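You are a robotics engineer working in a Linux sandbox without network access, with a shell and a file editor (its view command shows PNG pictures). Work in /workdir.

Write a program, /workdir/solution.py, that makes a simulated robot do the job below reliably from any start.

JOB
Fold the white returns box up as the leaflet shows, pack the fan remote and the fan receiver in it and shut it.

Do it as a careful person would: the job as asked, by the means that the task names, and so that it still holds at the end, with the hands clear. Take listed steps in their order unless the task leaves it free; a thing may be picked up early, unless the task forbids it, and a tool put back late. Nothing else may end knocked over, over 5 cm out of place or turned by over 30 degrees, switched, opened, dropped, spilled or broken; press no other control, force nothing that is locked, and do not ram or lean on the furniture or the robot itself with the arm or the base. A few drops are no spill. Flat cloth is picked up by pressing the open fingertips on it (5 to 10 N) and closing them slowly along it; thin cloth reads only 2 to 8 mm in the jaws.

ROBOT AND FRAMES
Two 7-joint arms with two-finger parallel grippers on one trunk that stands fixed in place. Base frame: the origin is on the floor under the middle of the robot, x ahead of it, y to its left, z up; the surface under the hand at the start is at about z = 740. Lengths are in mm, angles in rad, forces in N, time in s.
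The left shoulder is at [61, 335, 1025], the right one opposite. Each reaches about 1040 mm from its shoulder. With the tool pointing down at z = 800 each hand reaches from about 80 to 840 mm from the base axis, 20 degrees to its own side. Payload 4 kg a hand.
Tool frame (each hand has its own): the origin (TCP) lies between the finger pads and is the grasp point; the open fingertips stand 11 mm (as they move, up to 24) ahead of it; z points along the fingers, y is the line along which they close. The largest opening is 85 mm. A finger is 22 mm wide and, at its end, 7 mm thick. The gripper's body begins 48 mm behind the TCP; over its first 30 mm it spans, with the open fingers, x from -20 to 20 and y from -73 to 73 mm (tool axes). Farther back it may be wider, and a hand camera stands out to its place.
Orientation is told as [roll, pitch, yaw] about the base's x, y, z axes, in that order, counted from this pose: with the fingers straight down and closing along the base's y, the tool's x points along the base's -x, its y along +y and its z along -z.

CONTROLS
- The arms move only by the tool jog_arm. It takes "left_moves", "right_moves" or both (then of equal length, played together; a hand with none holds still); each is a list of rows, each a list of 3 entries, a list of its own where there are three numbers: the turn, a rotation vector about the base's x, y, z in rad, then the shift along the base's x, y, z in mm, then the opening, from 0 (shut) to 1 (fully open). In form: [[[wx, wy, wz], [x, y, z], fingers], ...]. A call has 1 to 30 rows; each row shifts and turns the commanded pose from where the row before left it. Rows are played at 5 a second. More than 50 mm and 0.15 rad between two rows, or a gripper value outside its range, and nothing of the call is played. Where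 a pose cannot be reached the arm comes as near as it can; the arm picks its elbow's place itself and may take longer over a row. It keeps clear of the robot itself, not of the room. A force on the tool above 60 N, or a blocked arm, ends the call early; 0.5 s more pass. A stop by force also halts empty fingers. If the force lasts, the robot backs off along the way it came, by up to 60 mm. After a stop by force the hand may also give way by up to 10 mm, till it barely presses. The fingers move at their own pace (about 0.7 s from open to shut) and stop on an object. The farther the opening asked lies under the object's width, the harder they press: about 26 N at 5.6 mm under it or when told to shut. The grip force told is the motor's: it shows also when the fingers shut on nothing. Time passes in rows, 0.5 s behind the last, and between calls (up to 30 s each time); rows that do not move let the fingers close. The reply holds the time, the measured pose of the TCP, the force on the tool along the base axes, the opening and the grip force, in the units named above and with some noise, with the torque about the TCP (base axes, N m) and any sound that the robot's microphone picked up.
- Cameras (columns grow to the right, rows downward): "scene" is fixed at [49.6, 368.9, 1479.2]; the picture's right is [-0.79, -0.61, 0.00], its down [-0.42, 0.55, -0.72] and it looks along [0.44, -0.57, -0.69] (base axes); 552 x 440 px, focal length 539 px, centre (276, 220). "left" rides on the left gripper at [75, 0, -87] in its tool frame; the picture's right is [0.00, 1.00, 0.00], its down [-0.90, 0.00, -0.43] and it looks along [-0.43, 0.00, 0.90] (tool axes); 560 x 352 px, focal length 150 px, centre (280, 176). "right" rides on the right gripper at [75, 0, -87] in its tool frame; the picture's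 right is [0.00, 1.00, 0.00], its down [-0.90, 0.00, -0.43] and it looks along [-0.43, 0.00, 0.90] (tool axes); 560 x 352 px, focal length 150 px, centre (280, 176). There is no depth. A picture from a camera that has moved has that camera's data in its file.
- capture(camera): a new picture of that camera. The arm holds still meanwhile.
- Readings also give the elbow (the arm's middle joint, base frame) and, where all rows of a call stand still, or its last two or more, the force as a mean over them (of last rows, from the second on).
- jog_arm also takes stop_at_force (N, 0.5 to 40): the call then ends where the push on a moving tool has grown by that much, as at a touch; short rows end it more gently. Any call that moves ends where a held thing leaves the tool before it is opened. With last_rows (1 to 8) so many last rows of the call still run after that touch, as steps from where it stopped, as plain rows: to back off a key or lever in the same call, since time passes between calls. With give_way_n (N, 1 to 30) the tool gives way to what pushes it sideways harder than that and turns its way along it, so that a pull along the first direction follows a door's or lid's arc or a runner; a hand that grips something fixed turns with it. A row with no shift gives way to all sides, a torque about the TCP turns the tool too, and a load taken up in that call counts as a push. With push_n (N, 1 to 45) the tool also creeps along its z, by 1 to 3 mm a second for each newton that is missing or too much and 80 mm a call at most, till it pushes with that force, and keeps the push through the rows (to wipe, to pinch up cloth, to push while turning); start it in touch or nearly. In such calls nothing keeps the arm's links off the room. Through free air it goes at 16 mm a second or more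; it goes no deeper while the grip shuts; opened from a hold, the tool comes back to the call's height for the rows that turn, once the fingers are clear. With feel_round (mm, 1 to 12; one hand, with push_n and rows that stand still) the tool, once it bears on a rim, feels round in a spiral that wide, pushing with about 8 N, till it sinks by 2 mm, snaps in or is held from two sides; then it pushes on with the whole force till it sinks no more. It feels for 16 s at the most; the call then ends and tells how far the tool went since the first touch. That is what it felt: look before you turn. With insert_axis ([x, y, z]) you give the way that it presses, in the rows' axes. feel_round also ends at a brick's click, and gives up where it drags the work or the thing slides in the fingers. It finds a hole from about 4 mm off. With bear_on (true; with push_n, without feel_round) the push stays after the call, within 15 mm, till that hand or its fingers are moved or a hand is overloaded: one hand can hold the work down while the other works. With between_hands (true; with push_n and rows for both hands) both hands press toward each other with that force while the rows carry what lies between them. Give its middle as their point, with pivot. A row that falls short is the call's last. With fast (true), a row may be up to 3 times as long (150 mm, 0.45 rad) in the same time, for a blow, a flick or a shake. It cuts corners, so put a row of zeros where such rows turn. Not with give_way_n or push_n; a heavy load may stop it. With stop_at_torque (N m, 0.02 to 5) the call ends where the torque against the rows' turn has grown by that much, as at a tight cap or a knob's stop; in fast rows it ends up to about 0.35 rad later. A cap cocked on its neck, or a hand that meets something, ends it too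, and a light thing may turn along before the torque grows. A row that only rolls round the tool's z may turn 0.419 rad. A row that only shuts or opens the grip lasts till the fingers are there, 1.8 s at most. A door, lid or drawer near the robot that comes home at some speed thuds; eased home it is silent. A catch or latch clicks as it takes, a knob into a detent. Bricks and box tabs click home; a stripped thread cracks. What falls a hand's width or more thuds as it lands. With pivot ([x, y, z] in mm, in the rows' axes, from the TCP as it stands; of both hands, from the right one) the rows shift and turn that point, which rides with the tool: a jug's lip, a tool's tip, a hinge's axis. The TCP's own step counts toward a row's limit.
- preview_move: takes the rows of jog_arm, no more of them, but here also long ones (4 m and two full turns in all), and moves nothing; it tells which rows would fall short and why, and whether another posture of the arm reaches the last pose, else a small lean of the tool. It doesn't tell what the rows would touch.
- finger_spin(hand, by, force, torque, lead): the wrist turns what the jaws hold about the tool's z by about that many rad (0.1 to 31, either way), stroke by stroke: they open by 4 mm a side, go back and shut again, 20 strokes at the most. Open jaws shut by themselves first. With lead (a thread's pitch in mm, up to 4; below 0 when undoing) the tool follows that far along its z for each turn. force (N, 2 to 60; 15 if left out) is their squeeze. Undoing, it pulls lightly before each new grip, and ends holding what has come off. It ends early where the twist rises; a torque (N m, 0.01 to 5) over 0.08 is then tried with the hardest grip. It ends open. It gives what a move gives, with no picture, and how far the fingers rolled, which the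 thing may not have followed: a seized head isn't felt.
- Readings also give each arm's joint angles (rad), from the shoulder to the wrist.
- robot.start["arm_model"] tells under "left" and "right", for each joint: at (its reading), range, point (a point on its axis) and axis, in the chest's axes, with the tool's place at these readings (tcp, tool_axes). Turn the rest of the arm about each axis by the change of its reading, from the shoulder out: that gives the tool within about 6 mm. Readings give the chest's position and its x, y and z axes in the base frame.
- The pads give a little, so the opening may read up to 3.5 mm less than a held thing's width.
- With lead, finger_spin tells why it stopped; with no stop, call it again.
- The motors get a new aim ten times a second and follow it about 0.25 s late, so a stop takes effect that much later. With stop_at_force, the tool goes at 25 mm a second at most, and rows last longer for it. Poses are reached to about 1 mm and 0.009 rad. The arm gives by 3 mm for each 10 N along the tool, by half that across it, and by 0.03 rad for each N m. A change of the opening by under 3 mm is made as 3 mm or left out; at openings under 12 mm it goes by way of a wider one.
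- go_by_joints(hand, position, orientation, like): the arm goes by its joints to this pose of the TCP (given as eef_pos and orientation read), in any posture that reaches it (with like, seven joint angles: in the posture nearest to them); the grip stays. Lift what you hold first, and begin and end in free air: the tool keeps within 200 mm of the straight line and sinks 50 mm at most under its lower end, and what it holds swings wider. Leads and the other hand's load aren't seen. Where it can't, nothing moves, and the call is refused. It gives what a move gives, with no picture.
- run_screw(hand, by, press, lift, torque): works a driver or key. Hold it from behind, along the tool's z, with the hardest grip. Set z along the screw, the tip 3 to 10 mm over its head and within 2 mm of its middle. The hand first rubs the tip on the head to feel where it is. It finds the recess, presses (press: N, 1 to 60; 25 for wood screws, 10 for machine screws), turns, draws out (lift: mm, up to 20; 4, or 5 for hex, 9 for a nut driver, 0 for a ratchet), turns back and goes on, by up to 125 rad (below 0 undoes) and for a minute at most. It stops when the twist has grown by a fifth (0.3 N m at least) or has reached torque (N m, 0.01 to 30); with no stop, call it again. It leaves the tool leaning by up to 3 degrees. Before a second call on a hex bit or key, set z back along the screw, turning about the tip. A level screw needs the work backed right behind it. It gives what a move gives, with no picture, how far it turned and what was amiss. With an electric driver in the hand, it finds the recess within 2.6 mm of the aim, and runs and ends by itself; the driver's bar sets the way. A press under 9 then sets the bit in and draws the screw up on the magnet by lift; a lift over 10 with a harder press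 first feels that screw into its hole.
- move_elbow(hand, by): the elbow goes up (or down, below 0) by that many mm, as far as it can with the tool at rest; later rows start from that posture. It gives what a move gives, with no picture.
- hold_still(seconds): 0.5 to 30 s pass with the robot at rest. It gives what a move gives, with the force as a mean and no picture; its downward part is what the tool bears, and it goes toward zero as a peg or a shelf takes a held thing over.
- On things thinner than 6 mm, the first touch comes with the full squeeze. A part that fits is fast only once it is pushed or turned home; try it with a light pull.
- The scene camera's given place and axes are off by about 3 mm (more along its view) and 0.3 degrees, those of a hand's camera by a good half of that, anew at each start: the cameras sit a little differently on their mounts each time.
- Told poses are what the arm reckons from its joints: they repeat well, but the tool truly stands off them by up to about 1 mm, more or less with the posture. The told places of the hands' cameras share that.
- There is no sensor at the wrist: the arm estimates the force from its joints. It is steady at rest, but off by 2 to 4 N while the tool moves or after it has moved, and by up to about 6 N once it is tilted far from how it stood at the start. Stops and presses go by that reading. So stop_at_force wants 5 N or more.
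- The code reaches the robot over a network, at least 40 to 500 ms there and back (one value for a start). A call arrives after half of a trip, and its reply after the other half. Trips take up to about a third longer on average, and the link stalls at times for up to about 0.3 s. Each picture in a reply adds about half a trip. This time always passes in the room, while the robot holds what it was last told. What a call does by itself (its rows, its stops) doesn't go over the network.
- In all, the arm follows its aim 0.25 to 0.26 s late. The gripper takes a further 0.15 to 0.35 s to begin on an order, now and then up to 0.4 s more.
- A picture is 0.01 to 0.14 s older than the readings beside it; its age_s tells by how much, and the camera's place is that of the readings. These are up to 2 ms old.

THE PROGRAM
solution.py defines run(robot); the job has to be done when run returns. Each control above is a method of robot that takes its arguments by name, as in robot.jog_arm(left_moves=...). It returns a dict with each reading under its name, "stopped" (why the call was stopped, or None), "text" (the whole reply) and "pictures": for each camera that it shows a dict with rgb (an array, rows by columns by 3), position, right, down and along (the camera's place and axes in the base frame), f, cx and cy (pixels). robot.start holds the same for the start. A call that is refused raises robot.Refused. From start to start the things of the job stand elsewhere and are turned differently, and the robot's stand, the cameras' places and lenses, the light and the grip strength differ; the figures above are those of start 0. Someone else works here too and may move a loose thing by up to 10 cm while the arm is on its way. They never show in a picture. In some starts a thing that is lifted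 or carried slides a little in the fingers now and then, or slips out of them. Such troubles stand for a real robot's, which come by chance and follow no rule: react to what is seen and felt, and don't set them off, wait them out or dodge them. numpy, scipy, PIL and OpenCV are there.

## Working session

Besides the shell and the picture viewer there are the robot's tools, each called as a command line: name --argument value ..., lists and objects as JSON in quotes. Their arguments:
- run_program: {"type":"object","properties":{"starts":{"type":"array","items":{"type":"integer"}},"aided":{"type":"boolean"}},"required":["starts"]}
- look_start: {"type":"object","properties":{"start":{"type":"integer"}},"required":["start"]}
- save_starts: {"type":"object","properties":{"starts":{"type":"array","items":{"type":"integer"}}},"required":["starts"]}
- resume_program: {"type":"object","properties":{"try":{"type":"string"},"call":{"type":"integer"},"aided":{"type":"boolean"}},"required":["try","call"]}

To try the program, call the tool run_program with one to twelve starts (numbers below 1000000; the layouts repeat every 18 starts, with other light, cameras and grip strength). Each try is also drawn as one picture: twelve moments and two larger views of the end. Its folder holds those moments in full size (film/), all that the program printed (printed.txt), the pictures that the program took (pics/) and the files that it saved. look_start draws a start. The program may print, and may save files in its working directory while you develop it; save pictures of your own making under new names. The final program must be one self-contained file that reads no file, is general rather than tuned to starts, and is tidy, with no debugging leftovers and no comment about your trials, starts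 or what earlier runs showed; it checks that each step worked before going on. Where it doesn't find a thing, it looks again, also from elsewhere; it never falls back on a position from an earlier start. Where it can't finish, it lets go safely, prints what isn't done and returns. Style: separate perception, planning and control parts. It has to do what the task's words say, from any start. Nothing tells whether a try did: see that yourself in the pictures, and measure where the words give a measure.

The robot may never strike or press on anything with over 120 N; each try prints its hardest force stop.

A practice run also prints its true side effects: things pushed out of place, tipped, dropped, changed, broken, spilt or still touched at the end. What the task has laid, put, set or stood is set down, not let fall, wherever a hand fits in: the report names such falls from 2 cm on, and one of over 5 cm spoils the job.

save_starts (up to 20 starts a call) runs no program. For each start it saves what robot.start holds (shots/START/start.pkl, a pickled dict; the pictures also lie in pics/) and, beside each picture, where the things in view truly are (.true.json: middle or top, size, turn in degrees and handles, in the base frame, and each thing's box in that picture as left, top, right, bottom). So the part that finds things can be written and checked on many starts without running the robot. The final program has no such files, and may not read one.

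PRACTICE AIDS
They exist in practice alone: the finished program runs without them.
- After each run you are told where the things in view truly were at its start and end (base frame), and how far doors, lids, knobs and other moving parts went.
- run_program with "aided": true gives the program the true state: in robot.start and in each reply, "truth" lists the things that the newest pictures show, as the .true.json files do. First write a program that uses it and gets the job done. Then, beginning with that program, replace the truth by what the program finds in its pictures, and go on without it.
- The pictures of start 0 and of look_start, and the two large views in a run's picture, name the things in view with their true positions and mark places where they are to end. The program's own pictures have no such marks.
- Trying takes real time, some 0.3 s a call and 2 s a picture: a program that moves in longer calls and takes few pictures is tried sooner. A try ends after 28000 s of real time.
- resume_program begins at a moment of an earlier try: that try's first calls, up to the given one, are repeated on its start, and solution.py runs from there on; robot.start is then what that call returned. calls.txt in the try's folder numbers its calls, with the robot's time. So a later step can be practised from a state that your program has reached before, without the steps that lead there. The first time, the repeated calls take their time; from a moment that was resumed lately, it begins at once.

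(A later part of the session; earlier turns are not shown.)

View /workdir/v/s.png

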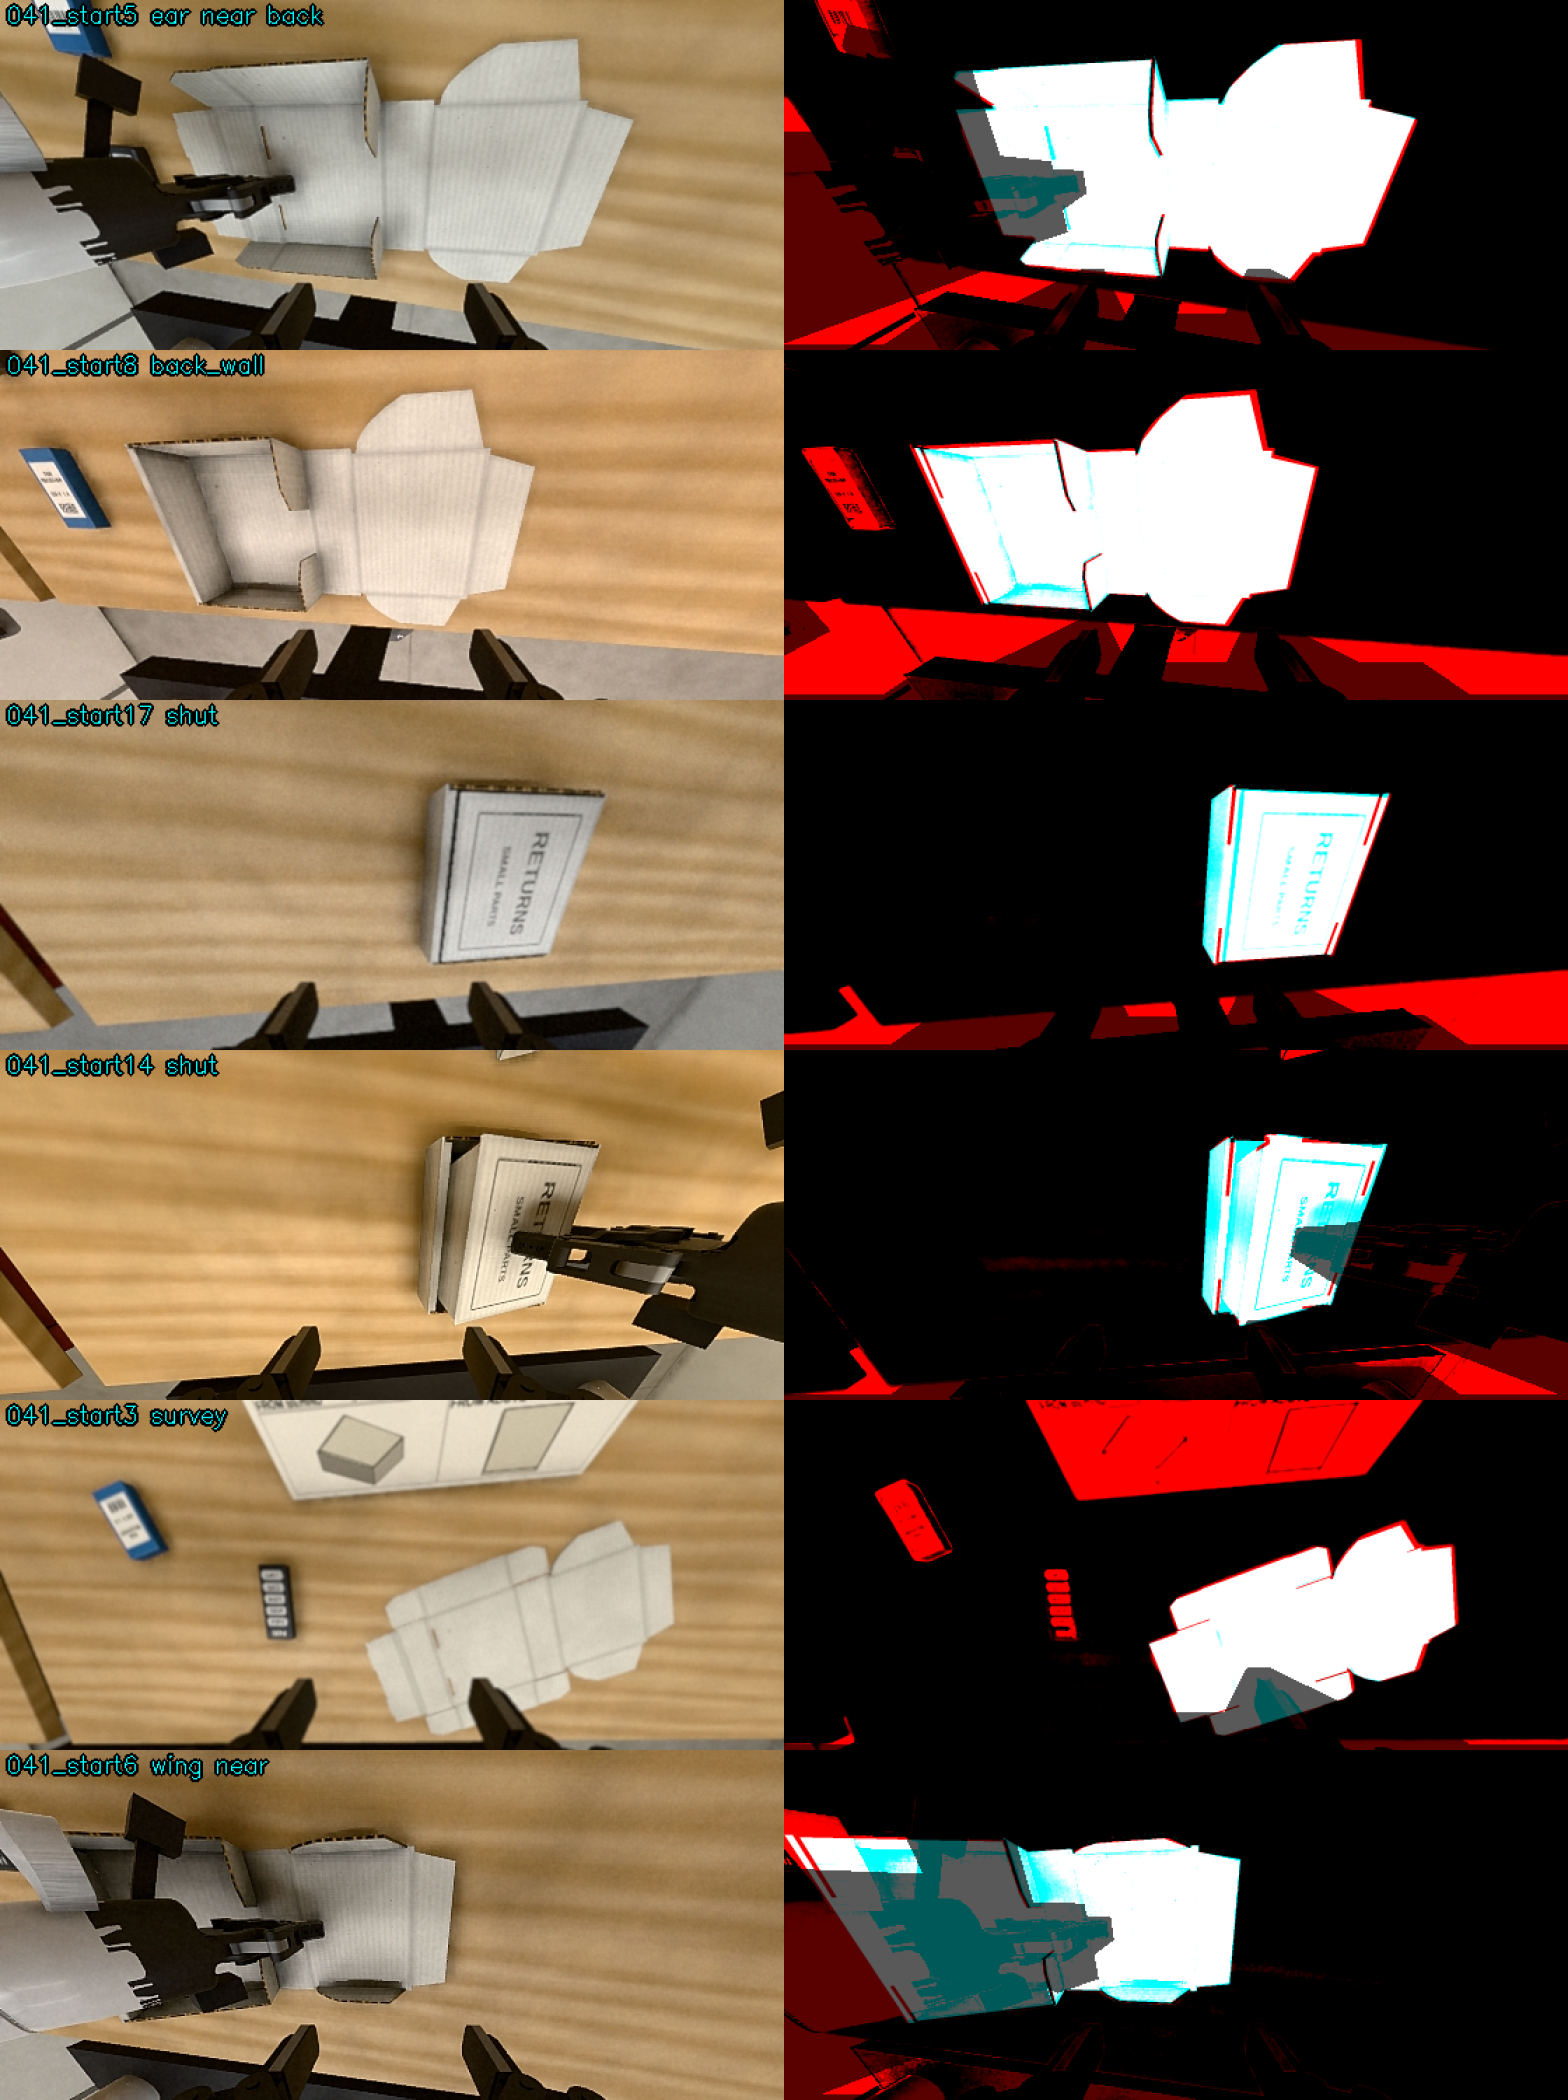

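```bash
cd /workdir && ls && wc -l src/*.py dev/*.py && cat src/a_base.py
```

```text
__pycache__
build.sh
dev
geo.py
geo2.py
mont.py
pics
runs
shots
solution.py
src
src_041
start0
top.py
tr.py
v
   259 src/a_base.py
   272 src/b_see.py
   127 src/c_plan.py
   429 src/d_ctrl.py
   220 src/e_job.py
    85 dev/aid.py
    13 dev/dmp.py
    17 dev/e1.py
    11 dev/e10.py
    10 dev/e11.py
    15 dev/e12.py
    12 dev/e13.py
    13 dev/e14.py
    10 dev/e15.py
     7 dev/e16.py
     3 dev/e17.py
     8 dev/e18.py
     7 dev/e19.py
    21 dev/e2.py
     3 dev/e20.py
     5 dev/e21.py
    14 dev/e3.py
    24 dev/e4.py
    21 dev/e5.py
    12 dev/e6.py
    13 dev/e7.py
    23 dev/e8.py
     8 dev/e9.py
    25 dev/ev.py
    16 dev/kin.py
   113 dev/lib0.py
    54 dev/mock.py
   198 dev/sk.py
     8 dev/v1.py
     7 dev/v2.py
    21 dev/x1.py
  2104 total
"""Folds up the white returns box, packs the fan remote and the fan receiver, and shuts the box.

The file has five parts: geometry, perception, planning, control, and the job that joins them.
Lengths are in mm, angles in degrees, forces in N, speeds in mm/s.
"""
import re
from dataclasses import dataclass, field, replace

import cv2
import numpy as np
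from scipy.spatial.transform import Rotation


# ======================================================================================
# Geometry: the robot, the box and the things to pack
# ======================================================================================

def vec(*values):
    return np.array(values, float)


def unit(vector):
    return np.asarray(vector, float) / np.linalg.norm(vector)


def cos(degrees):
    return np.cos(np.radians(degrees))


def sin(degrees):
    return np.sin(np.radians(degrees))


def turn(axis, degrees):
    """The matrix of a turn about a unit axis."""
    return cv2.Rodrigues(np.radians(degrees) * np.asarray(axis, float))[0]


def wrap(degrees, period=360):
    return (degrees + period / 2) % period - period / 2


UP = vec(0, 0, 1)
BENCH = 740.0
HANDS = ("left", "right")
OTHER = {"left": "right", "right": "left"}
SHOULDER = {"left": vec(60, 335, 1025), "right": vec(60, -335, 1025)}
WRIST_BEHIND_TCP = 310.0
FULL_OPENING = 85.0
FINGER_HALF_WIDTH = 11.0
TRAVEL_SPEED = 200.0


@dataclass(frozen=True)
class Pose:
    """A pose of the TCP, with the opening of the jaws and the speed on the way there."""
    position: np.ndarray
    axes: np.ndarray
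    opening: float
    speed: float = TRAVEL_SPEED

    def moved(self, shift, speed=TRAVEL_SPEED):
        return replace(self, position=self.position + shift, speed=speed)

    def opened(self, opening):
        return replace(self, opening=opening)

    @property
    def wrist(self):
        return self.position - WRIST_BEHIND_TCP * self.axes[:, 2]

    @property
    def tip(self):
        return self.position + fingertip_lead(self.opening) * self.axes[:, 2]


def fingertip_lead(opening):
    """How far the fingertips stand ahead of the TCP; they swing on links of 57.5 mm."""
    return np.sqrt(57.5 ** 2 - (opening / 2 - 5.7) ** 2) - 33


def pose_in(reading, hand):
    """The pose of a hand as a reply of the robot tells it."""
    axes = Rotation.from_euler("xyz", reading[f"{hand}_orientation"]).as_matrix() @ np.diag([-1.0, 1.0, -1.0])
    return Pose(vec(*reading[f"{hand}_eef_pos"]), axes, min(reading[f"{hand}_width"], FULL_OPENING))


@dataclass(frozen=True)
class Frame:
    """A place on the bench. For the box, u runs across it and v from the front wall to the lid."""
    x: float
    y: float
    yaw: float

    @property
    def axes(self):
        return turn(UP, self.yaw)

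    def point(self, local):
        return vec(self.x, self.y, BENCH) + np.asarray(local, float) @ self.axes.T

    def local(self, point):
        return (np.asarray(point, float) - vec(self.x, self.y, BENCH)) @ self.axes

    def moved(self, shift):
        return Frame(self.x + shift[0], self.y + shift[1], self.yaw)

    def pose(self, place, back, camera, opening=0.0, contact=(0, 0), speed=TRAVEL_SPEED):
        """The pose that brings a point of the fingertips to a place in this frame.

        back points from the fingers to the wrist, camera to the side that carries the camera,
        and contact is the point's offset from the middle of the fingertips along tool x and y.
        """
        z = -unit(back)
        x = unit(np.asarray(camera, float) - z * (z @ camera))
        axes = self.axes @ np.column_stack([x, np.cross(z, x), z])
        return Pose(self.point(place) - axes @ vec(*contact, fingertip_lead(opening)), axes, opening, speed)


def leaning(direction, degrees):
    """The upward direction, leant toward a level one."""
    return np.asarray(direction, float) * sin(degrees) + UP * cos(degrees)


ROOM = Frame(0, 0, 0)

# The box is worked on with its lid to the robot's right, so u points at the robot.
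AHEAD = vec(-1, 0, 0)
OWN_SIDE = {"left": vec(0, -1, 0), "right": vec(0, 1, 0)}
FLANKS = {"far": -1, "near": 1}
ENDS = {"back": 1, "front": -1}

HALF_CARD = 1.5
HALF_WIDTH, HALF_DEPTH, WALL = 86.5, 76.5, 53.3
EAR_CREASE = 73.2
WALL_TOP = 6.7
INNER_WALL = 52.5
LID_HALF_WIDTH, LID_DEPTH = 82.0, 143.2
TUCK = 44.2
FRONT_TOP = -HALF_DEPTH - WALL
LID_CREASE = HALF_DEPTH + WALL
FLAP_CREASE = LID_CREASE + LID_DEPTH


@dataclass(frozen=True)
class Panel:
    """A panel of the flat blank; it folds up about the line through crease, square to outward."""
    parent: str
    crease: tuple
    outward: tuple
    outline: list

    def borders(self):
        """The start, the end and the outward normal of each stretch of the outline."""
        starts = np.array(self.outline, float)
        ends = np.roll(starts, -1, axis=0)
        normals = (ends - starts)[:, ::-1] * (1, -1) / np.linalg.norm(ends - starts, axis=1)[:, None]
        return starts, ends, normals * np.sign((starts[0] - starts.mean(0)) @ normals[0])


def band(start, end, half_width, end_half_width=None):
    end_half_width = end_half_width or half_width
    return [(-half_width, start), (half_width, start), (end_half_width, end), (-end_half_width, end)]


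def blank_panels():
    inner = FRONT_TOP - WALL_TOP
    panels = {
        "base": Panel("", (0, 0), (0, 1), band(-HALF_DEPTH, HALF_DEPTH, HALF_WIDTH)),
        "front wall": Panel("base", (0, -HALF_DEPTH), (0, -1), band(-HALF_DEPTH, FRONT_TOP, HALF_WIDTH)),
        "wall top": Panel("front wall", (0, FRONT_TOP), (0, -1), band(FRONT_TOP, inner, HALF_WIDTH)),
        "inner wall": Panel("wall top", (0, inner), (0, -1), band(inner, inner - INNER_WALL, 83)),
        "back wall": Panel("base", (0, HALF_DEPTH), (0, 1), band(HALF_DEPTH, LID_CREASE, HALF_WIDTH)),
        "lid": Panel("back wall", (0, LID_CREASE), (0, 1), band(LID_CREASE, FLAP_CREASE, LID_HALF_WIDTH)),
        "flap": Panel("lid", (0, FLAP_CREASE), (0, 1), band(FLAP_CREASE, FLAP_CREASE + TUCK, 76, 66)),
    }
    rim = HALF_WIDTH + WALL
    side = [(HALF_WIDTH, -EAR_CREASE), (rim, -EAR_CREASE), (rim, EAR_CREASE), (HALF_WIDTH, EAR_CREASE)]
    ear = [(88.3, EAR_CREASE), (138.5, EAR_CREASE), (138.5, 118), (130.5, 132), (88.3, 132)]
    wing = [(82, 133), (95, 140), (113, 160), (126, 181), (126, 245), (82, 264)]
    for flank, su in FLANKS.items():
        panels[f"{flank} side"] = Panel("base", (su * HALF_WIDTH, 0), (su, 0), [(su * u, v) for u, v in side])
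        panels[f"{flank} wing"] = Panel("lid", (su * LID_HALF_WIDTH, 0), (su, 0), [(su * u, v) for u, v in wing])
        for end, sv in ENDS.items():
            panels[f"{flank} {end} ear"] = Panel(f"{flank} side", (0, sv * EAR_CREASE), (0, sv),
                                                 [(su * u, sv * v) for u, v in ear])
    return panels


PANELS = blank_panels()


@dataclass(frozen=True)
class Box:
    """Where the box is and how far each crease is folded.

    While the lid is pressed on the bench (lid_down), the back wall's crease tips the tray instead.
    """
    frame: Frame
    angles: dict = field(default_factory=lambda: dict.fromkeys(PANELS, 0.0))
    lid_down: bool = False

    def folded(self, angles):
        return replace(self, angles={**self.angles, **angles})

    def placements(self):
        """For each panel, the turn and the shift that take it from the flat blank to the base frame."""
        def fold(outer, name, degrees):
            panel = PANELS[name]
            matrix = turn((panel.outward[1], -panel.outward[0], 0), degrees)
            crease = vec(*panel.crease, HALF_CARD)
            return outer[0] @ matrix, outer[0] @ (crease - matrix @ crease) + outer[1]

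        lying = self.frame.axes, self.frame.point((0, 0, 0))
        placed = {"": fold(lying, "back wall", -self.angles["back wall"] if self.lid_down else 0)}
        for name, panel in PANELS.items():
            placed[name] = fold(placed[panel.parent], name, self.angles[name])
        return {name: placed[name] for name in PANELS}

    def outlines(self, z=HALF_CARD):
        """The corners of each panel in the base frame, at a depth z in the card."""
        return [np.array([(u, v, z) for u, v in PANELS[name].outline]) @ matrix.T + shift
                for name, (matrix, shift) in self.placements().items()]

    def corners(self):
        return np.vstack(self.outlines())


@dataclass(frozen=True)
class Item:
    """A thing to pack, with its place in the box and the u at which the jaws fit in beside it."""
    name: str
    colour: str
    contrast: float
    length: float
    width: float
    height: float
    packed_at: tuple
    held_at: float

    def corners(self, frame, floor=0.0):
        """The corners of the item whose length runs along the frame's first axis."""
        return frame.point([(a * self.length / 2, b * self.width / 2, floor + c * self.height)
                            for a in (-1, 1) for b in (-1, 1) for c in (0, 1)])


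RECEIVER = Item("fan receiver", "blue", 0.2, 95, 50, 18, packed_at=(23, 40), held_at=2)
REMOTE = Item("fan remote", "black", 0.2, 120, 45, 17, packed_at=(-10, -14), held_at=-44)
ITEMS = (RECEIVER, REMOTE)


class StepFailed(Exception):
    """A step went wrong and may be tried again."""


class GaveUp(Exception):
    """A step went wrong too often."""
```

```bash
cd /workdir && cat src/b_see.py
```

```text
# ======================================================================================
# Perception
# ======================================================================================

MAP_CORNER, MAP_SIZE = (140, -820), (780, 1300)
FINE = 3
GOOD_MATCH = 0.5


def cuboid(xs, ys, zs):
    return np.array([(x, y, z) for x in xs for y in ys for z in zs], float)


def ramp(values, zero, one):
    return np.clip((values - zero) / (one - zero), 0, 1)


def disc(diameter):
    return cv2.getStructuringElement(cv2.MORPH_ELLIPSE, (diameter, diameter))


def fill(canvas, points, value):
    """Fills the convex hull of some points, given in pixels."""
    cv2.fillConvexPoly(canvas, cv2.convexHull(np.int32(np.round(points * 16))), value, shift=4)


def hand_parts(opening):
    """Convex bodies that hold a gripper, its camera and the arm behind them, in tool axes."""
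    fingers = [np.vstack([cuboid((-13, 13), side * (opening / 2 + vec(-2, 10)), (fingertip_lead(opening) + 2, -15)),
                          cuboid((-22, 22), side * vec(8, 50 + 0.3 * opening), (-48,))]) for side in (-1, 1)]
    body = [cuboid((-32, 32), (-70, 70), (-42, -80)), cuboid((20, 104), (-26, 26), (-62, -112))]
    return fingers + body + [cuboid((-50, 50), (-50, 50), (-z, -z - 40)) for z in range(80, 340, 40)]


class View:
    """A picture of a hand's camera, with maps from 0 to 1 of what each pixel looks like."""

    def __init__(self, picture, reading):
        self.position = vec(*picture["position"])
        self.axes = np.column_stack([picture["right"], picture["down"], picture["along"]])
        self.focal, self.centre = picture["f"], vec(picture["cx"], picture["cy"]) - 0.5
        rgb = np.float32(picture["rgb"])
        self.seen = self.clear_of_robot(rgb.shape[:2], reading)

        light = rgb.mean(axis=2)
        warmth = (rgb[..., 0] - rgb[..., 2]) / (light + 60)
        usable = warmth[(self.seen > 0) & (light > 0.5 * np.median(light[self.seen > 0]))]
        wood = np.percentile(usable, 70)
        white = np.median(np.append(usable[usable < wood - 0.2], wood - 0.33))
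        warmth = (warmth - white) / (wood - white)
        bench_light = np.median(light[(self.seen > 0) & (warmth > 0.7)])
        thin_lines = 1 - light / (cv2.morphologyEx(light, cv2.MORPH_CLOSE, disc(7)) + 1)

        self.not_wood = ramp(warmth, 0.72, 0.22)
        self.card = self.not_wood * ramp(thin_lines, 0.5, 0.12) * ramp(light / bench_light, 0.2, 0.35)
        self.blue = ramp(warmth, -0.15, -0.6)
        self.black = ramp(light / bench_light, 0.8, 0.4) * self.not_wood * ramp(warmth, -0.9, -0.55)

    def clear_of_robot(self, shape, reading):
        seen = np.ones(shape, np.float32)
        for hand in HANDS:
            pose = pose_in(reading, hand)
            for part in hand_parts(pose.opening):
                corners = pose.position + part @ pose.axes.T
                if ((corners - self.position) @ self.axes[:, 2]).min() > 15:
                    fill(seen, self.project(corners), 0)
        seen[round(0.7 * shape[0]):] = 0
        return seen

    def project(self, points):
        local = (points - self.position) @ self.axes
        return np.clip(self.focal * local[..., :2] / np.maximum(local[..., 2:], 1), -2000, 2000) + self.centre

    def from_above(self, image, height, step):
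        """A map of the picture laid out on a level plane; rows run along x and columns along y."""
        x, y = np.meshgrid(*(np.arange(0, size, step) + corner for corner, size in zip(MAP_CORNER, MAP_SIZE)),
                           indexing="ij")
        pixels = np.float32(self.project(np.dstack([x, y, np.full(x.shape, BENCH + height)])))
        return cv2.remap(np.float32(image), pixels, None, cv2.INTER_LINEAR)


def bench_map(views, kind, height, step):
    """From above: 1 where the views show this kind of surface, -1 where not, 0 where they can't tell."""
    votes = sum(view.from_above((2 * getattr(view, kind) - 1) * view.seen, height, step) for view in views)
    return votes / np.maximum(sum(view.from_above(view.seen, height, step) for view in views), 1)


def map_pixels(points, step):
    return (points[:, :2] - MAP_CORNER)[:, ::-1] / step


def search(votes, step, shapes, rim, yaws, allowed=None):
    """The frame in which shapes best match a map, with the contrast across their outline there."""
    radius = int((np.linalg.norm(np.vstack(shapes)[:, :2], axis=1).max() + 2 * rim) / step) + 1
    best = -1.0, None
    for yaw in yaws:
        inside = np.zeros((2 * radius + 1,) * 2, np.float32)
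        for shape in shapes:
            fill(inside, (shape @ turn(UP, yaw).T)[:, 1::-1] / step + radius, 1)
        width = disc(2 * round(rim / step) + 1)
        inner, outer = inside - cv2.erode(inside, width), cv2.dilate(inside, width, iterations=2) - inside
        scores = cv2.filter2D(votes, -1, inner / inner.sum() - outer / outer.sum(), borderType=cv2.BORDER_CONSTANT) / 2
        _, score, _, (column, row) = cv2.minMaxLoc(scores, allowed)
        if score > best[0]:
            best = score, Frame(MAP_CORNER[0] + row * step, MAP_CORNER[1] + column * step, yaw)
    return best


class Comparison:
    """Compares drawings of a model with a map of a view, by their edges, in a window round some points."""

    def __init__(self, view, image, points, margin):
        pixels = view.project(points)
        size = np.array(image.shape[::-1])
        self.corner = np.clip(pixels.min(0) - margin, 0, size - 8).astype(int)
        end = np.clip(pixels.max(0) + margin, self.corner + 8, size).astype(int)
        window = np.s_[self.corner[1]:end[1], self.corner[0]:end[0]]
        self.view, self.image, self.seen = view, np.float32(image[window]), view.seen[window]

    def drawing(self, shapes):
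        """The picture of convex shapes, each given with its value and painted over the earlier ones."""
        canvas = np.zeros(np.multiply(self.image.shape, FINE), np.uint8)
        for corners, value in shapes:
            fill(canvas, (self.view.project(corners) - self.corner + 0.5) * FINE - 0.5, 255 * value)
        return cv2.resize(canvas, self.image.shape[::-1], interpolation=cv2.INTER_AREA) / np.float32(255)

    def edges(self, image, blur):
        image = cv2.GaussianBlur(image * self.seen, (0, 0), blur)
        return ((image - cv2.GaussianBlur(image, (0, 0), 2 * blur)) * self.seen).ravel()

    def misfit(self, shapes, blur):
        return self.edges(self.drawing(shapes) - self.image, blur)

    def match(self, shapes):
        """The share of the drawing's edges that the picture bears out."""
        expected = self.edges(self.drawing(shapes) - 0.5, 1.2)
        return expected @ self.edges(self.image - 0.5, 1.2) / (expected @ expected + 1)


def settle(misfit, values, steps, blurs):
    """Adjusts values till the misfit is least, from coarse to fine; steps are worth about a pixel each."""
    values = np.array(values, float)
    for blur in blurs:
        residual = misfit(values, blur)
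        for _ in range(5):
            slopes = np.array([misfit(values + step / 2, blur) - misfit(values - step / 2, blur) for step in np.diag(steps)])
            change = -np.linalg.solve(slopes @ slopes.T + 0.02 / blur ** 3 * np.eye(len(steps)), slopes @ residual)
            change *= min(1, 2 * blur / (np.abs(change).max() + 1e-6))
            trials = [(misfit(values + gain * change * steps, blur), gain) for gain in (1, 2.2)]
            better, gain = min(trials, key=lambda trial: trial[0] @ trial[0])
            if better @ better >= residual @ residual:
                break
            values, residual = values + gain * change * steps, better
            if gain * np.abs(change).max() < 0.1 * blur:
                break
    return values


# ---------------------------------------------------------------- the box

BORDERS = {name: panel.borders() for name, panel in PANELS.items()}


def lie_on_panel(name, points):
    starts, _, normals = BORDERS[name]
    return (points[:, :2] @ normals.T < (starts * normals).sum(axis=1)).all(axis=1)


def cut_edges(name):
    """The corners and the normals of short pieces of a panel's brown cut edges, in the flat blank."""
    pieces, directions = [], []
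    for start, end, normal in zip(*BORDERS[name]):
        stations = np.linspace(start, end, int(np.linalg.norm(end - start) // 18) + 2)
        for ends in zip(stations, stations[1:]):
            beyond = np.mean(ends, axis=0)[None] + 0.8 * normal
            if not any(lie_on_panel(other, beyond)[0] for other in PANELS):
                pieces.append([(*point, z) for point in ends for z in (0, 2 * HALF_CARD)])
                directions.append((*normal, 0))
    return np.reshape(pieces, (-1, 4, 3)), np.reshape(directions, (-1, 3))


CUT_EDGES = {name: cut_edges(name) for name in PANELS}


def box_shapes(box, eye):
    """What a camera at eye sees of the box: white panels, and the cut edges that face it unhidden."""
    placed = box.placements()
    pieces = np.vstack([CUT_EDGES[name][0] @ matrix.T + shift for name, (matrix, shift) in placed.items()])
    normals = np.vstack([CUT_EDGES[name][1] @ matrix.T for name, (matrix, _) in placed.items()])
    sights = pieces.mean(axis=1) + normals - eye
    visible = (sights * normals).sum(axis=1) < 0
    for name, (matrix, shift) in placed.items():
        origin, rays = (eye - shift) @ matrix, sights @ matrix
        way = (HALF_CARD - origin[2]) / (rays[:, 2] + 1e-9)
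        visible &= ~((0 < way) & (way < 0.99) & lie_on_panel(name, origin + way[:, None] * rays))
    slabs = map(np.vstack, zip(box.outlines(0), box.outlines(2 * HALF_CARD)))
    return [(slab, 1) for slab in slabs] + [(piece, 0) for piece in pieces[visible]]


def fit_box(view, guesses, creases):
    """The box that best explains a view, with how well it matches.

    The fit starts from each guess. It adjusts the box's place and the named creases.
    """
    comparison = Comparison(view, view.card, np.vstack([box.corners() for box in guesses]), 45)

    def cost(box):
        return np.square(comparison.misfit(box_shapes(box, view.position), 1.5)).sum()

    def refined(box, names, blurs):
        def changed(values):
            return replace(box, frame=Frame(*values[:3])).folded(dict(zip(names, values[3:])))

        return changed(settle(lambda values, blur: comparison.misfit(box_shapes(changed(values), view.position), blur),
                              [box.frame.x, box.frame.y, box.frame.yaw, *(box.angles[name] for name in names)],
                              [2, 2, 0.7] + [2.5] * len(names), blurs))

    box = min((refined(refined(guess, [], (5, 2.5)), creases, (2.5, 1.5)) for guess in guesses), key=cost)
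    for name in creases:
        rival = min((box.folded({name: angle}) for angle in range(0, 121, 6)), key=cost)
        box = min(box, rival, key=cost)
    box = refined(box, creases, (1.5, 1))
    return box, comparison.match(box_shapes(box, view.position))


def find_box(views, shape):
    """Searches the whole bench for a box that is folded like shape. Returns None if there is none."""
    outlines = replace(shape, frame=ROOM).outlines()
    _, frame = search(bench_map(views, "card", HALF_CARD, 5), 5, outlines, 12, range(0, 360, 5))
    nearest = min(views, key=lambda view: np.linalg.norm(view.position - frame.point((0, 60, 0))))
    box, match = fit_box(nearest, [replace(shape, frame=frame)], [])
    return box if match > GOOD_MATCH else None


# ---------------------------------------------------------------- the items and the leaflet

def find_item(views, item, floor=0.0, near=None):
    """The place of an item that lies at this height, or None. With near, only that part is searched."""
    step = 2.5
    votes = bench_map(views, item.colour, floor + item.height - 3, step)
    allowed = np.zeros(votes.shape, np.uint8)
    area = cuboid((230, 830), (-450, 420), (0,)) if near is None else near.point(cuboid((-150, 150), (-150, 150), (0,)))
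    fill(allowed, map_pixels(area, step), 1)
    score, place = search(votes, step, [item.corners(ROOM)], 6, range(0, 180, 6), allowed)
    if score < item.contrast:
        return None
    view = min(views, key=lambda view: np.linalg.norm(view.position - place.point((0, 0, 0))))
    around = np.zeros(view.seen.shape, np.float32)
    fill(around, view.project(item.corners(place, floor)), 1)
    coloured = cv2.findNonZero(np.uint8(getattr(view, item.colour) * cv2.dilate(around, disc(7)) > 0.4))
    if coloured is None:
        return None
    fill(around, coloured[:, 0], 1)
    comparison = Comparison(view, view.not_wood * cv2.dilate(around, disc(5)), item.corners(place, floor), 14)
    return Frame(*settle(lambda values, blur: comparison.misfit([(item.corners(Frame(*values), floor), 1)], blur),
                         [place.x, place.y, place.yaw], [1.5, 1.5, 2], (2, 1)))


def leaflet_foot(views, box):
    """How far ahead the standing leaflet begins; the map's end if it is not in the way of the hands."""
    step = 5
    pale = np.uint8(bench_map(views, "not_wood", 0, step) > 0)
    blank = np.zeros_like(pale)
    for outline in box.outlines():
        fill(blank, map_pixels(outline, step), 1)
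    area = np.zeros_like(pale)
    fill(area, map_pixels(cuboid((500, 900), (-480, 200), (0,)), step), 1)
    large = cv2.morphologyEx(pale & area & ~cv2.dilate(blank, disc(5)), cv2.MORPH_OPEN, disc(17))
    rows = np.flatnonzero((cv2.dilate(large, disc(9)) & pale & area & ~cv2.dilate(blank, disc(5))).any(axis=1))
    return MAP_CORNER[0] + (rows[0] * step if len(rows) else MAP_SIZE[0])
```

```bash
cd /workdir && cat src/c_plan.py && cat src/e_job.py
```

```text
# ======================================================================================
# Planning
# ======================================================================================

WORK_X_RANGE = (400, 470)
WORK_Y = 10
LEAFLET_ROOM = 185
SURE_BENCH_X = 355
WRIST_REACH = (262, 715)


def work_frame(leaflet_x):
    """The place for folding: within reach of both hands, and with room for them before the leaflet."""
    return Frame(float(np.clip(leaflet_x - LEAFLET_ROOM, *WORK_X_RANGE)), WORK_Y, 180)


def is_near(frame, goal, distance, angle):
    return np.hypot(frame.x - goal.x, frame.y - goal.y) < distance and abs(wrap(frame.yaw - goal.yaw)) < angle


def slide_path(start, goal):
    """Places of the blank on its way: first it is turned and brought in line, then slid along the bench."""
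    middle = (0, 55, 0)
    first, last = start.point(middle), goal.point(middle)
    corner = vec(last[0], first[1] + 0.2 * (last[1] - first[1]), BENCH)
    swing = wrap(goal.yaw - start.yaw)
    stations = [(first + t * (corner - first), start.yaw + t * swing) for t in np.linspace(0, 1, 5)]
    stations += [(corner + t * (last - corner), goal.yaw) for t in (0.5, 1)]
    return [Frame(*(point - turn(UP, yaw) @ middle)[:2], yaw) for point, yaw in stations]


def slide_tracks(path):
    """The tracks of two fingertips that take the blank along a path.

    They press as far apart as the bench's edge allows, since that turns the blank best, and they
    go somewhat beyond the path's end, since the card lags behind them.
    """
    on_bench = [v for v in (295, 255, 215) if path[0].point((0, v, 0))[0] > SURE_BENCH_X]
    tracks = {}
    for hand, v in (("left", -172), ("right", max(on_bench, default=160))):
        points = np.array([frame.point((0, v, -5)) for frame in path])
        way = points[-1] - points[0]
        points += np.outer(np.linspace(0, 1, len(points)), way * (0.1 + 4 / max(np.linalg.norm(way), 8)))
        tracks[hand] = [ROOM.pose(ROOM.local(point), reaching_lean(hand, point), (1, 0, 0)) for point in points]
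    return tracks


def reaching_lean(hand, point):
    """The way from the fingers to the wrist: upright where the arm can reach so, else leaning."""
    offset = (point - SHOULDER[hand]) * (1, 1, 0)
    distance = np.linalg.norm(offset)
    return offset / distance * (np.clip(distance, WRIST_REACH[0] + 35, WRIST_REACH[1] - 45) - distance) + UP * WRIST_BEHIND_TCP


def footprint(points):
    return cv2.convexHull(np.float32(points[:, :2]))


def gap(outline, points):
    """The least distance from some points to a convex outline; below zero where one lies inside."""
    return min(-cv2.pointPolygonTest(outline, (float(x), float(y)), True) for x, y, *_ in points)


def clearance(points, others):
    return min(gap(footprint(points), others), gap(footprint(others), points))


def is_in_the_way(item, place, path):
    """Whether the blank would meet the item on its path, or the fingers would at the path's end."""
    corners = item.corners(place)
    blanks = [Box(frame).corners() for frame in path]
    swept = min(clearance(corners, np.vstack(pair)) for pair in zip(blanks, blanks[1:]))
    return swept < 12 or clearance(corners, blanks[-1]) < 32


def parking_place(item, place, others, work):
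    """The nearest free place to the left of the work place."""
    spots = [Frame(work.x + dx, work.y + dy, 0) for dx in range(-40, 241, 20) for dy in (270, 300)]
    free = [spot for spot in spots
            if all(clearance(item.corners(spot), other.corners(at)) > 35 for other, at in others.items())]
    if not free:
        raise StepFailed(f"there is no room to put the {item.name} aside")
    return min(free, key=lambda spot: np.hypot(spot.x - place.x, spot.y - place.y))


def reach_margin(hand, pose):
    distance = np.linalg.norm(pose.wrist - SHOULDER[hand])
    return min(distance - WRIST_REACH[0], WRIST_REACH[1] - distance)


def within_reach(hand, pose):
    """The pose, shifted toward the shoulder or away from it as far as the arm needs."""
    offset = pose.wrist - SHOULDER[hand]
    nearest, farthest = np.sqrt(np.maximum((np.array(WRIST_REACH) + (15, -15)) ** 2 - offset[2] ** 2, 0))
    level = np.linalg.norm(offset[:2])
    return pose.moved(vec(*offset[:2], 0) / level * (np.clip(level, nearest, farthest) - level))


def facing_ahead(place):
    """The same place of an item, with the first axis pointing away from the robot."""
    return replace(place, yaw=wrap(place.yaw, 180))


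def grip_poses(item, start, goal, along, floors):
    """The poses that take the item at start and set it down at goal, along mm from its middle."""
    def grips(lean):
        return [facing_ahead(place).pose((along, 0, floor + 6 + FINGER_HALF_WIDTH * sin(abs(lean))),
                                         leaning((1, 0, 0), lean), (1, 0, 0), item.width - 8)
                for place, floor in zip((start, goal), floors)]

    def margin(lean):
        return min(reach_margin("left", pose.moved(UP * rise)) for pose in grips(lean) for rise in (0, 60))

    leans = (0, -8, 8, -15, 15)
    return grips(next((lean for lean in leans if margin(lean) > 0), max(leans, key=margin)))


def packed_place(item, frame):
    return Frame(*frame.point((*item.packed_at, 0))[:2], frame.yaw)


def lies_inside(item, place, frame):
    """Whether the item lies on the box's floor, clear of where the wings and the flap come down."""
    u, v, _ = frame.local(item.corners(place)).T
    return np.abs(u).max() < 78 and -60 < v.min() and v.max() < 75


# ======================================================================================
# The job
# ======================================================================================

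ATTEMPTS = 5
SIDES = [f"{flank} side" for flank in FLANKS]
WINGS = [f"{flank} wing" for flank in FLANKS]
SHUT = dict.fromkeys(set(PANELS) - {"base"}, 90.0)


class Job:
    """The steps of the job. Each one looks, acts, and looks again to see that it worked."""

    def __init__(self, robot):
        self.arms = Arms(robot)
        self.box = None
        self.work = None
        self.places = {}
        self.pinned = None

    def steps(self):
        return [
            ("find the blank, the leaflet and the things to pack", self.survey),
            ("lay the blank ready", self.lay_ready),
            *[(f"fold up the {flank} side", self.side, flank) for flank in FLANKS],
            *[(f"fold in the {flank} {end} ear", self.ear, flank, end) for end in ENDS for flank in FLANKS],
            *[(f"stand the {flank} side upright", self.upright, flank) for flank in FLANKS],
            ("fold up the front wall", self.front_wall),
            ("roll the inner wall over and lock it", self.inner_wall),
            ("fold up the back wall", self.back_wall),
            *[(f"fold in the {flank} wing", self.wing, flank) for flank in FLANKS],
            ("fold in the flap", self.flap),
            *[(f"pack the {item.name}", self.pack, item) for item in ITEMS],
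            ("shut the lid", self.shut),
        ]

    def carry_out(self, step, *arguments):
        """Runs a step till it reports success. After a mishap the hands first get clear of the work."""
        reason = "it did not come out right"
        for attempt in range(ATTEMPTS):
            try:
                if step(attempt, *arguments):
                    return
            except StepFailed as failure:
                reason = str(failure)
                self.let_go()
        raise GaveUp(reason)

    def let_go(self):
        """Frees the jaws and lifts the working hand off first, while the other still holds the card."""
        for hand in sorted(HANDS, key=lambda hand: bool(self.pinned) and hand == self.pinned[0]):
            opening = self.arms.measured(hand).opening
            if opening > 3:
                self.arms.set_opening(hand, min(opening + 14, FULL_OPENING))
            self.arms.lift([hand], 150)
        self.pinned = None

    # ---------------------------------------------------------------- looking

    def view(self, hand):
        return View(self.arms.robot.capture(camera=hand)["pictures"][hand], hand, self.arms.reading)

    def look(self, hand, v, expected=None):
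        """Looks down on the box from over v, and measures its place and the creases in expected."""
        pose = self.box.frame.pose((35, v, 170), leaning(OWN_SIDE[hand], 8), AHEAD, FULL_OPENING)
        self.arms.go({hand: within_reach(hand, pose)})
        self.box = fit_box([self.view(hand)], self.box.folded(expected or {}), list(expected or ()))

    def look_for(self, item, floor=0.0):
        place = self.places[item]
        pose = ROOM.pose((place.x - 45, place.y, 125), UP, (1, 0, 0), FULL_OPENING)
        self.arms.go({"left": within_reach("left", pose)}, height=110)
        self.places[item] = find_item([self.view("left")], item, floor)

    def pin(self, hand, v, lean, look_from):
        """Has one hand hold the card down at v; the other hand then looks where the card lies."""
        if self.pinned == (hand, v):
            return
        if self.pinned:
            self.arms.lift([self.pinned[0]], 100)
        self.pinned = None
        self.box = replace(self.box, lid_down=False)
        self.look(OTHER[hand], look_from)
        pin_card(self.arms, hand, self.box.frame, v, lean)
        self.pinned = hand, v
        self.box = replace(self.box, lid_down=v > HALF_DEPTH)
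        self.look(OTHER[hand], look_from)

    # ---------------------------------------------------------------- getting ready

    def survey(self, attempt):
        poses = {"left": ROOM.pose((400, 190, 250), leaning((-1, 0, 0), 12), (1, 0, 0), FULL_OPENING),
                 "right": ROOM.pose((420, -250, 250), leaning((-1, 0, 0), 12), (1, 0, 0), FULL_OPENING)}
        self.arms.turn_cameras_ahead(poses)
        views = [self.view(hand) for hand in HANDS]
        self.box = find_blank(views)
        self.places = {item: find_item(views, item) for item in ITEMS}
        self.work = work_frame(leaflet_foot(views, self.box, self.places))
        return True

    def lay_ready(self, attempt):
        for item in sorted(ITEMS, key=lambda item: -self.places[item].y):
            if is_in_the_way(item, self.places[item], slide_path(self.box.frame, self.work)):
                self.put_aside(item)
        self.look("right", 100)
        slide_blank(self.arms, slide_tracks(slide_path(self.box.frame, self.work)))
        self.box = replace(self.box, frame=self.work)
        self.arms.go({"left": fingertip(self.work, "left", (0, -150, 110), 15)})
        self.look("right", 110)
        return is_near(self.box.frame, self.work, 12, 3.5)

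    def put_aside(self, item):
        self.look_for(item)
        others = {other: place for other, place in self.places.items() if other != item}
        goal = parking_place(item, self.places[item], others, self.work)
        grip, place = grip_poses(item, self.places[item], goal, 0, (0, 0))
        pick_up(self.arms, item, grip, 24)
        set_down(self.arms, item, place, 32)
        self.places[item] = goal
        self.look_for(item)

    # ---------------------------------------------------------------- folding

    def side(self, attempt, flank):
        name = f"{flank} side"
        self.pin("left", -45, 25, 110)
        fold_side(self.arms, self.box.frame, FLANKS[flank], 8 + 4 * attempt, flat=self.box.angles[name] < 15)
        self.look("right", 110, {name: 83})
        return self.box.angles[name] > 72

    def ear(self, attempt, flank, end):
        name, sv = f"{flank} {end} ear", ENDS[end]
        hand = "right" if end == "back" else "left"
        self.pin(OTHER[hand], -45 * sv, 25, 110 * sv)
        fold_ear(self.arms, hand, self.box.frame, FLANKS[flank], sv, 3 * attempt)
        self.look(hand, 110 * sv, {name: 89, f"{flank} side": 68})
        return self.box.angles[name] > 78

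    def upright(self, attempt, flank):
        name = f"{flank} side"
        self.pin("right", 45, 25, -110)
        straighten_side(self.arms, self.box.frame, FLANKS[flank], 4 + 3 * attempt, 2 * attempt)
        self.look("left", -110, {name: 83})
        return self.box.angles[name] > 78

    def front_wall(self, attempt):
        self.pin("right", 45, 25, -110)
        raise_front_wall(self.arms, self.box.frame)
        self.look("left", -110, {"front wall": 42, "inner wall": 50})
        return self.box.angles["front wall"] > 25

    def inner_wall(self, attempt):
        self.pin("right", 45, 25, -110)
        roll_inner_wall(self.arms, self.box.frame)
        clicked = lock_front_wall(self.arms, self.box.frame)
        self.look("left", -110, dict.fromkeys(["front wall", "wall top", "inner wall", *SIDES], 89))
        return clicked and self.box.angles["front wall"] > 84

    def back_wall(self, attempt):
        self.pin("left", 10, 15, 200)
        raise_back_wall(self.arms, self.box.frame)
        self.look("right", 260, {"back wall": 23, "flap": 18})
        return self.box.angles["back wall"] > 12

    def wing(self, attempt, flank):
        name = f"{flank} wing"
        self.pin("left", 155, 28, 270)
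        fold_wing(self.arms, self.box.frame, FLANKS[flank], 1 + 4 * attempt, flat=self.box.angles[name] < 15)
        self.look("right", 270, {name: 90})
        return self.box.angles[name] > 85

    def flap(self, attempt):
        self.pin("left", 155, 28, 270)
        fold_flap(self.arms, self.box.frame, 112 + 10 * attempt)
        self.look("right", 270, {"flap": 54})
        return self.box.angles["flap"] > 42

    # ---------------------------------------------------------------- packing and shutting

    def pack(self, attempt, item):
        if self.pinned:
            self.arms.go({"right": fingertip(self.box.frame, "right", (0, 340, 150), 15)})
            self.arms.lift(["left"], 130)
            self.pinned = None
            self.box = replace(self.box, lid_down=False)
            self.look("left", 0, {"back wall": 23})
        self.look_for(item)
        goal = packed_place(item, self.box.frame)
        grip, place = grip_poses(item, self.places[item], goal, item.packed_at[0] - item.held_at, (0, 2 * HALF_CARD))
        pick_up(self.arms, item, grip, 24)
        set_down(self.arms, item, place, 76)
        self.places[item] = goal
        self.look("left", 0)
        self.places[item] = find_item([self.view("left")], item, 2 * HALF_CARD)
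        return lies_inside(item, self.places[item], self.box.frame)

    def shut(self, attempt):
        closing = Closing(self.arms, self.box.frame)
        closing.bring_over()
        closing.tuck_flap()
        self.look("left", -140, {"back wall": 87, "lid": 79, "flap": 93})
        closing.press_shut(8)
        closing.let_go()
        self.arms.wait(3)
        self.look("left", -140, {"back wall": 88, "lid": 91, "flap": 88})
        return self.box.angles["back wall"] > 82 and self.box.angles["back wall"] + self.box.angles["lid"] > 175


def run(robot):
    job = Job(robot)
    steps = job.steps()
    for index, (name, *step) in enumerate(steps):
        try:
            job.carry_out(*step)
        except GaveUp as failure:
            job.let_go()
            print(f"Could not {name}: {failure}.")
            print("Not done: " + "; ".join(name for name, *_ in steps[index:]) + ".")
            return
    print("The box is folded, packed and shut.")
```

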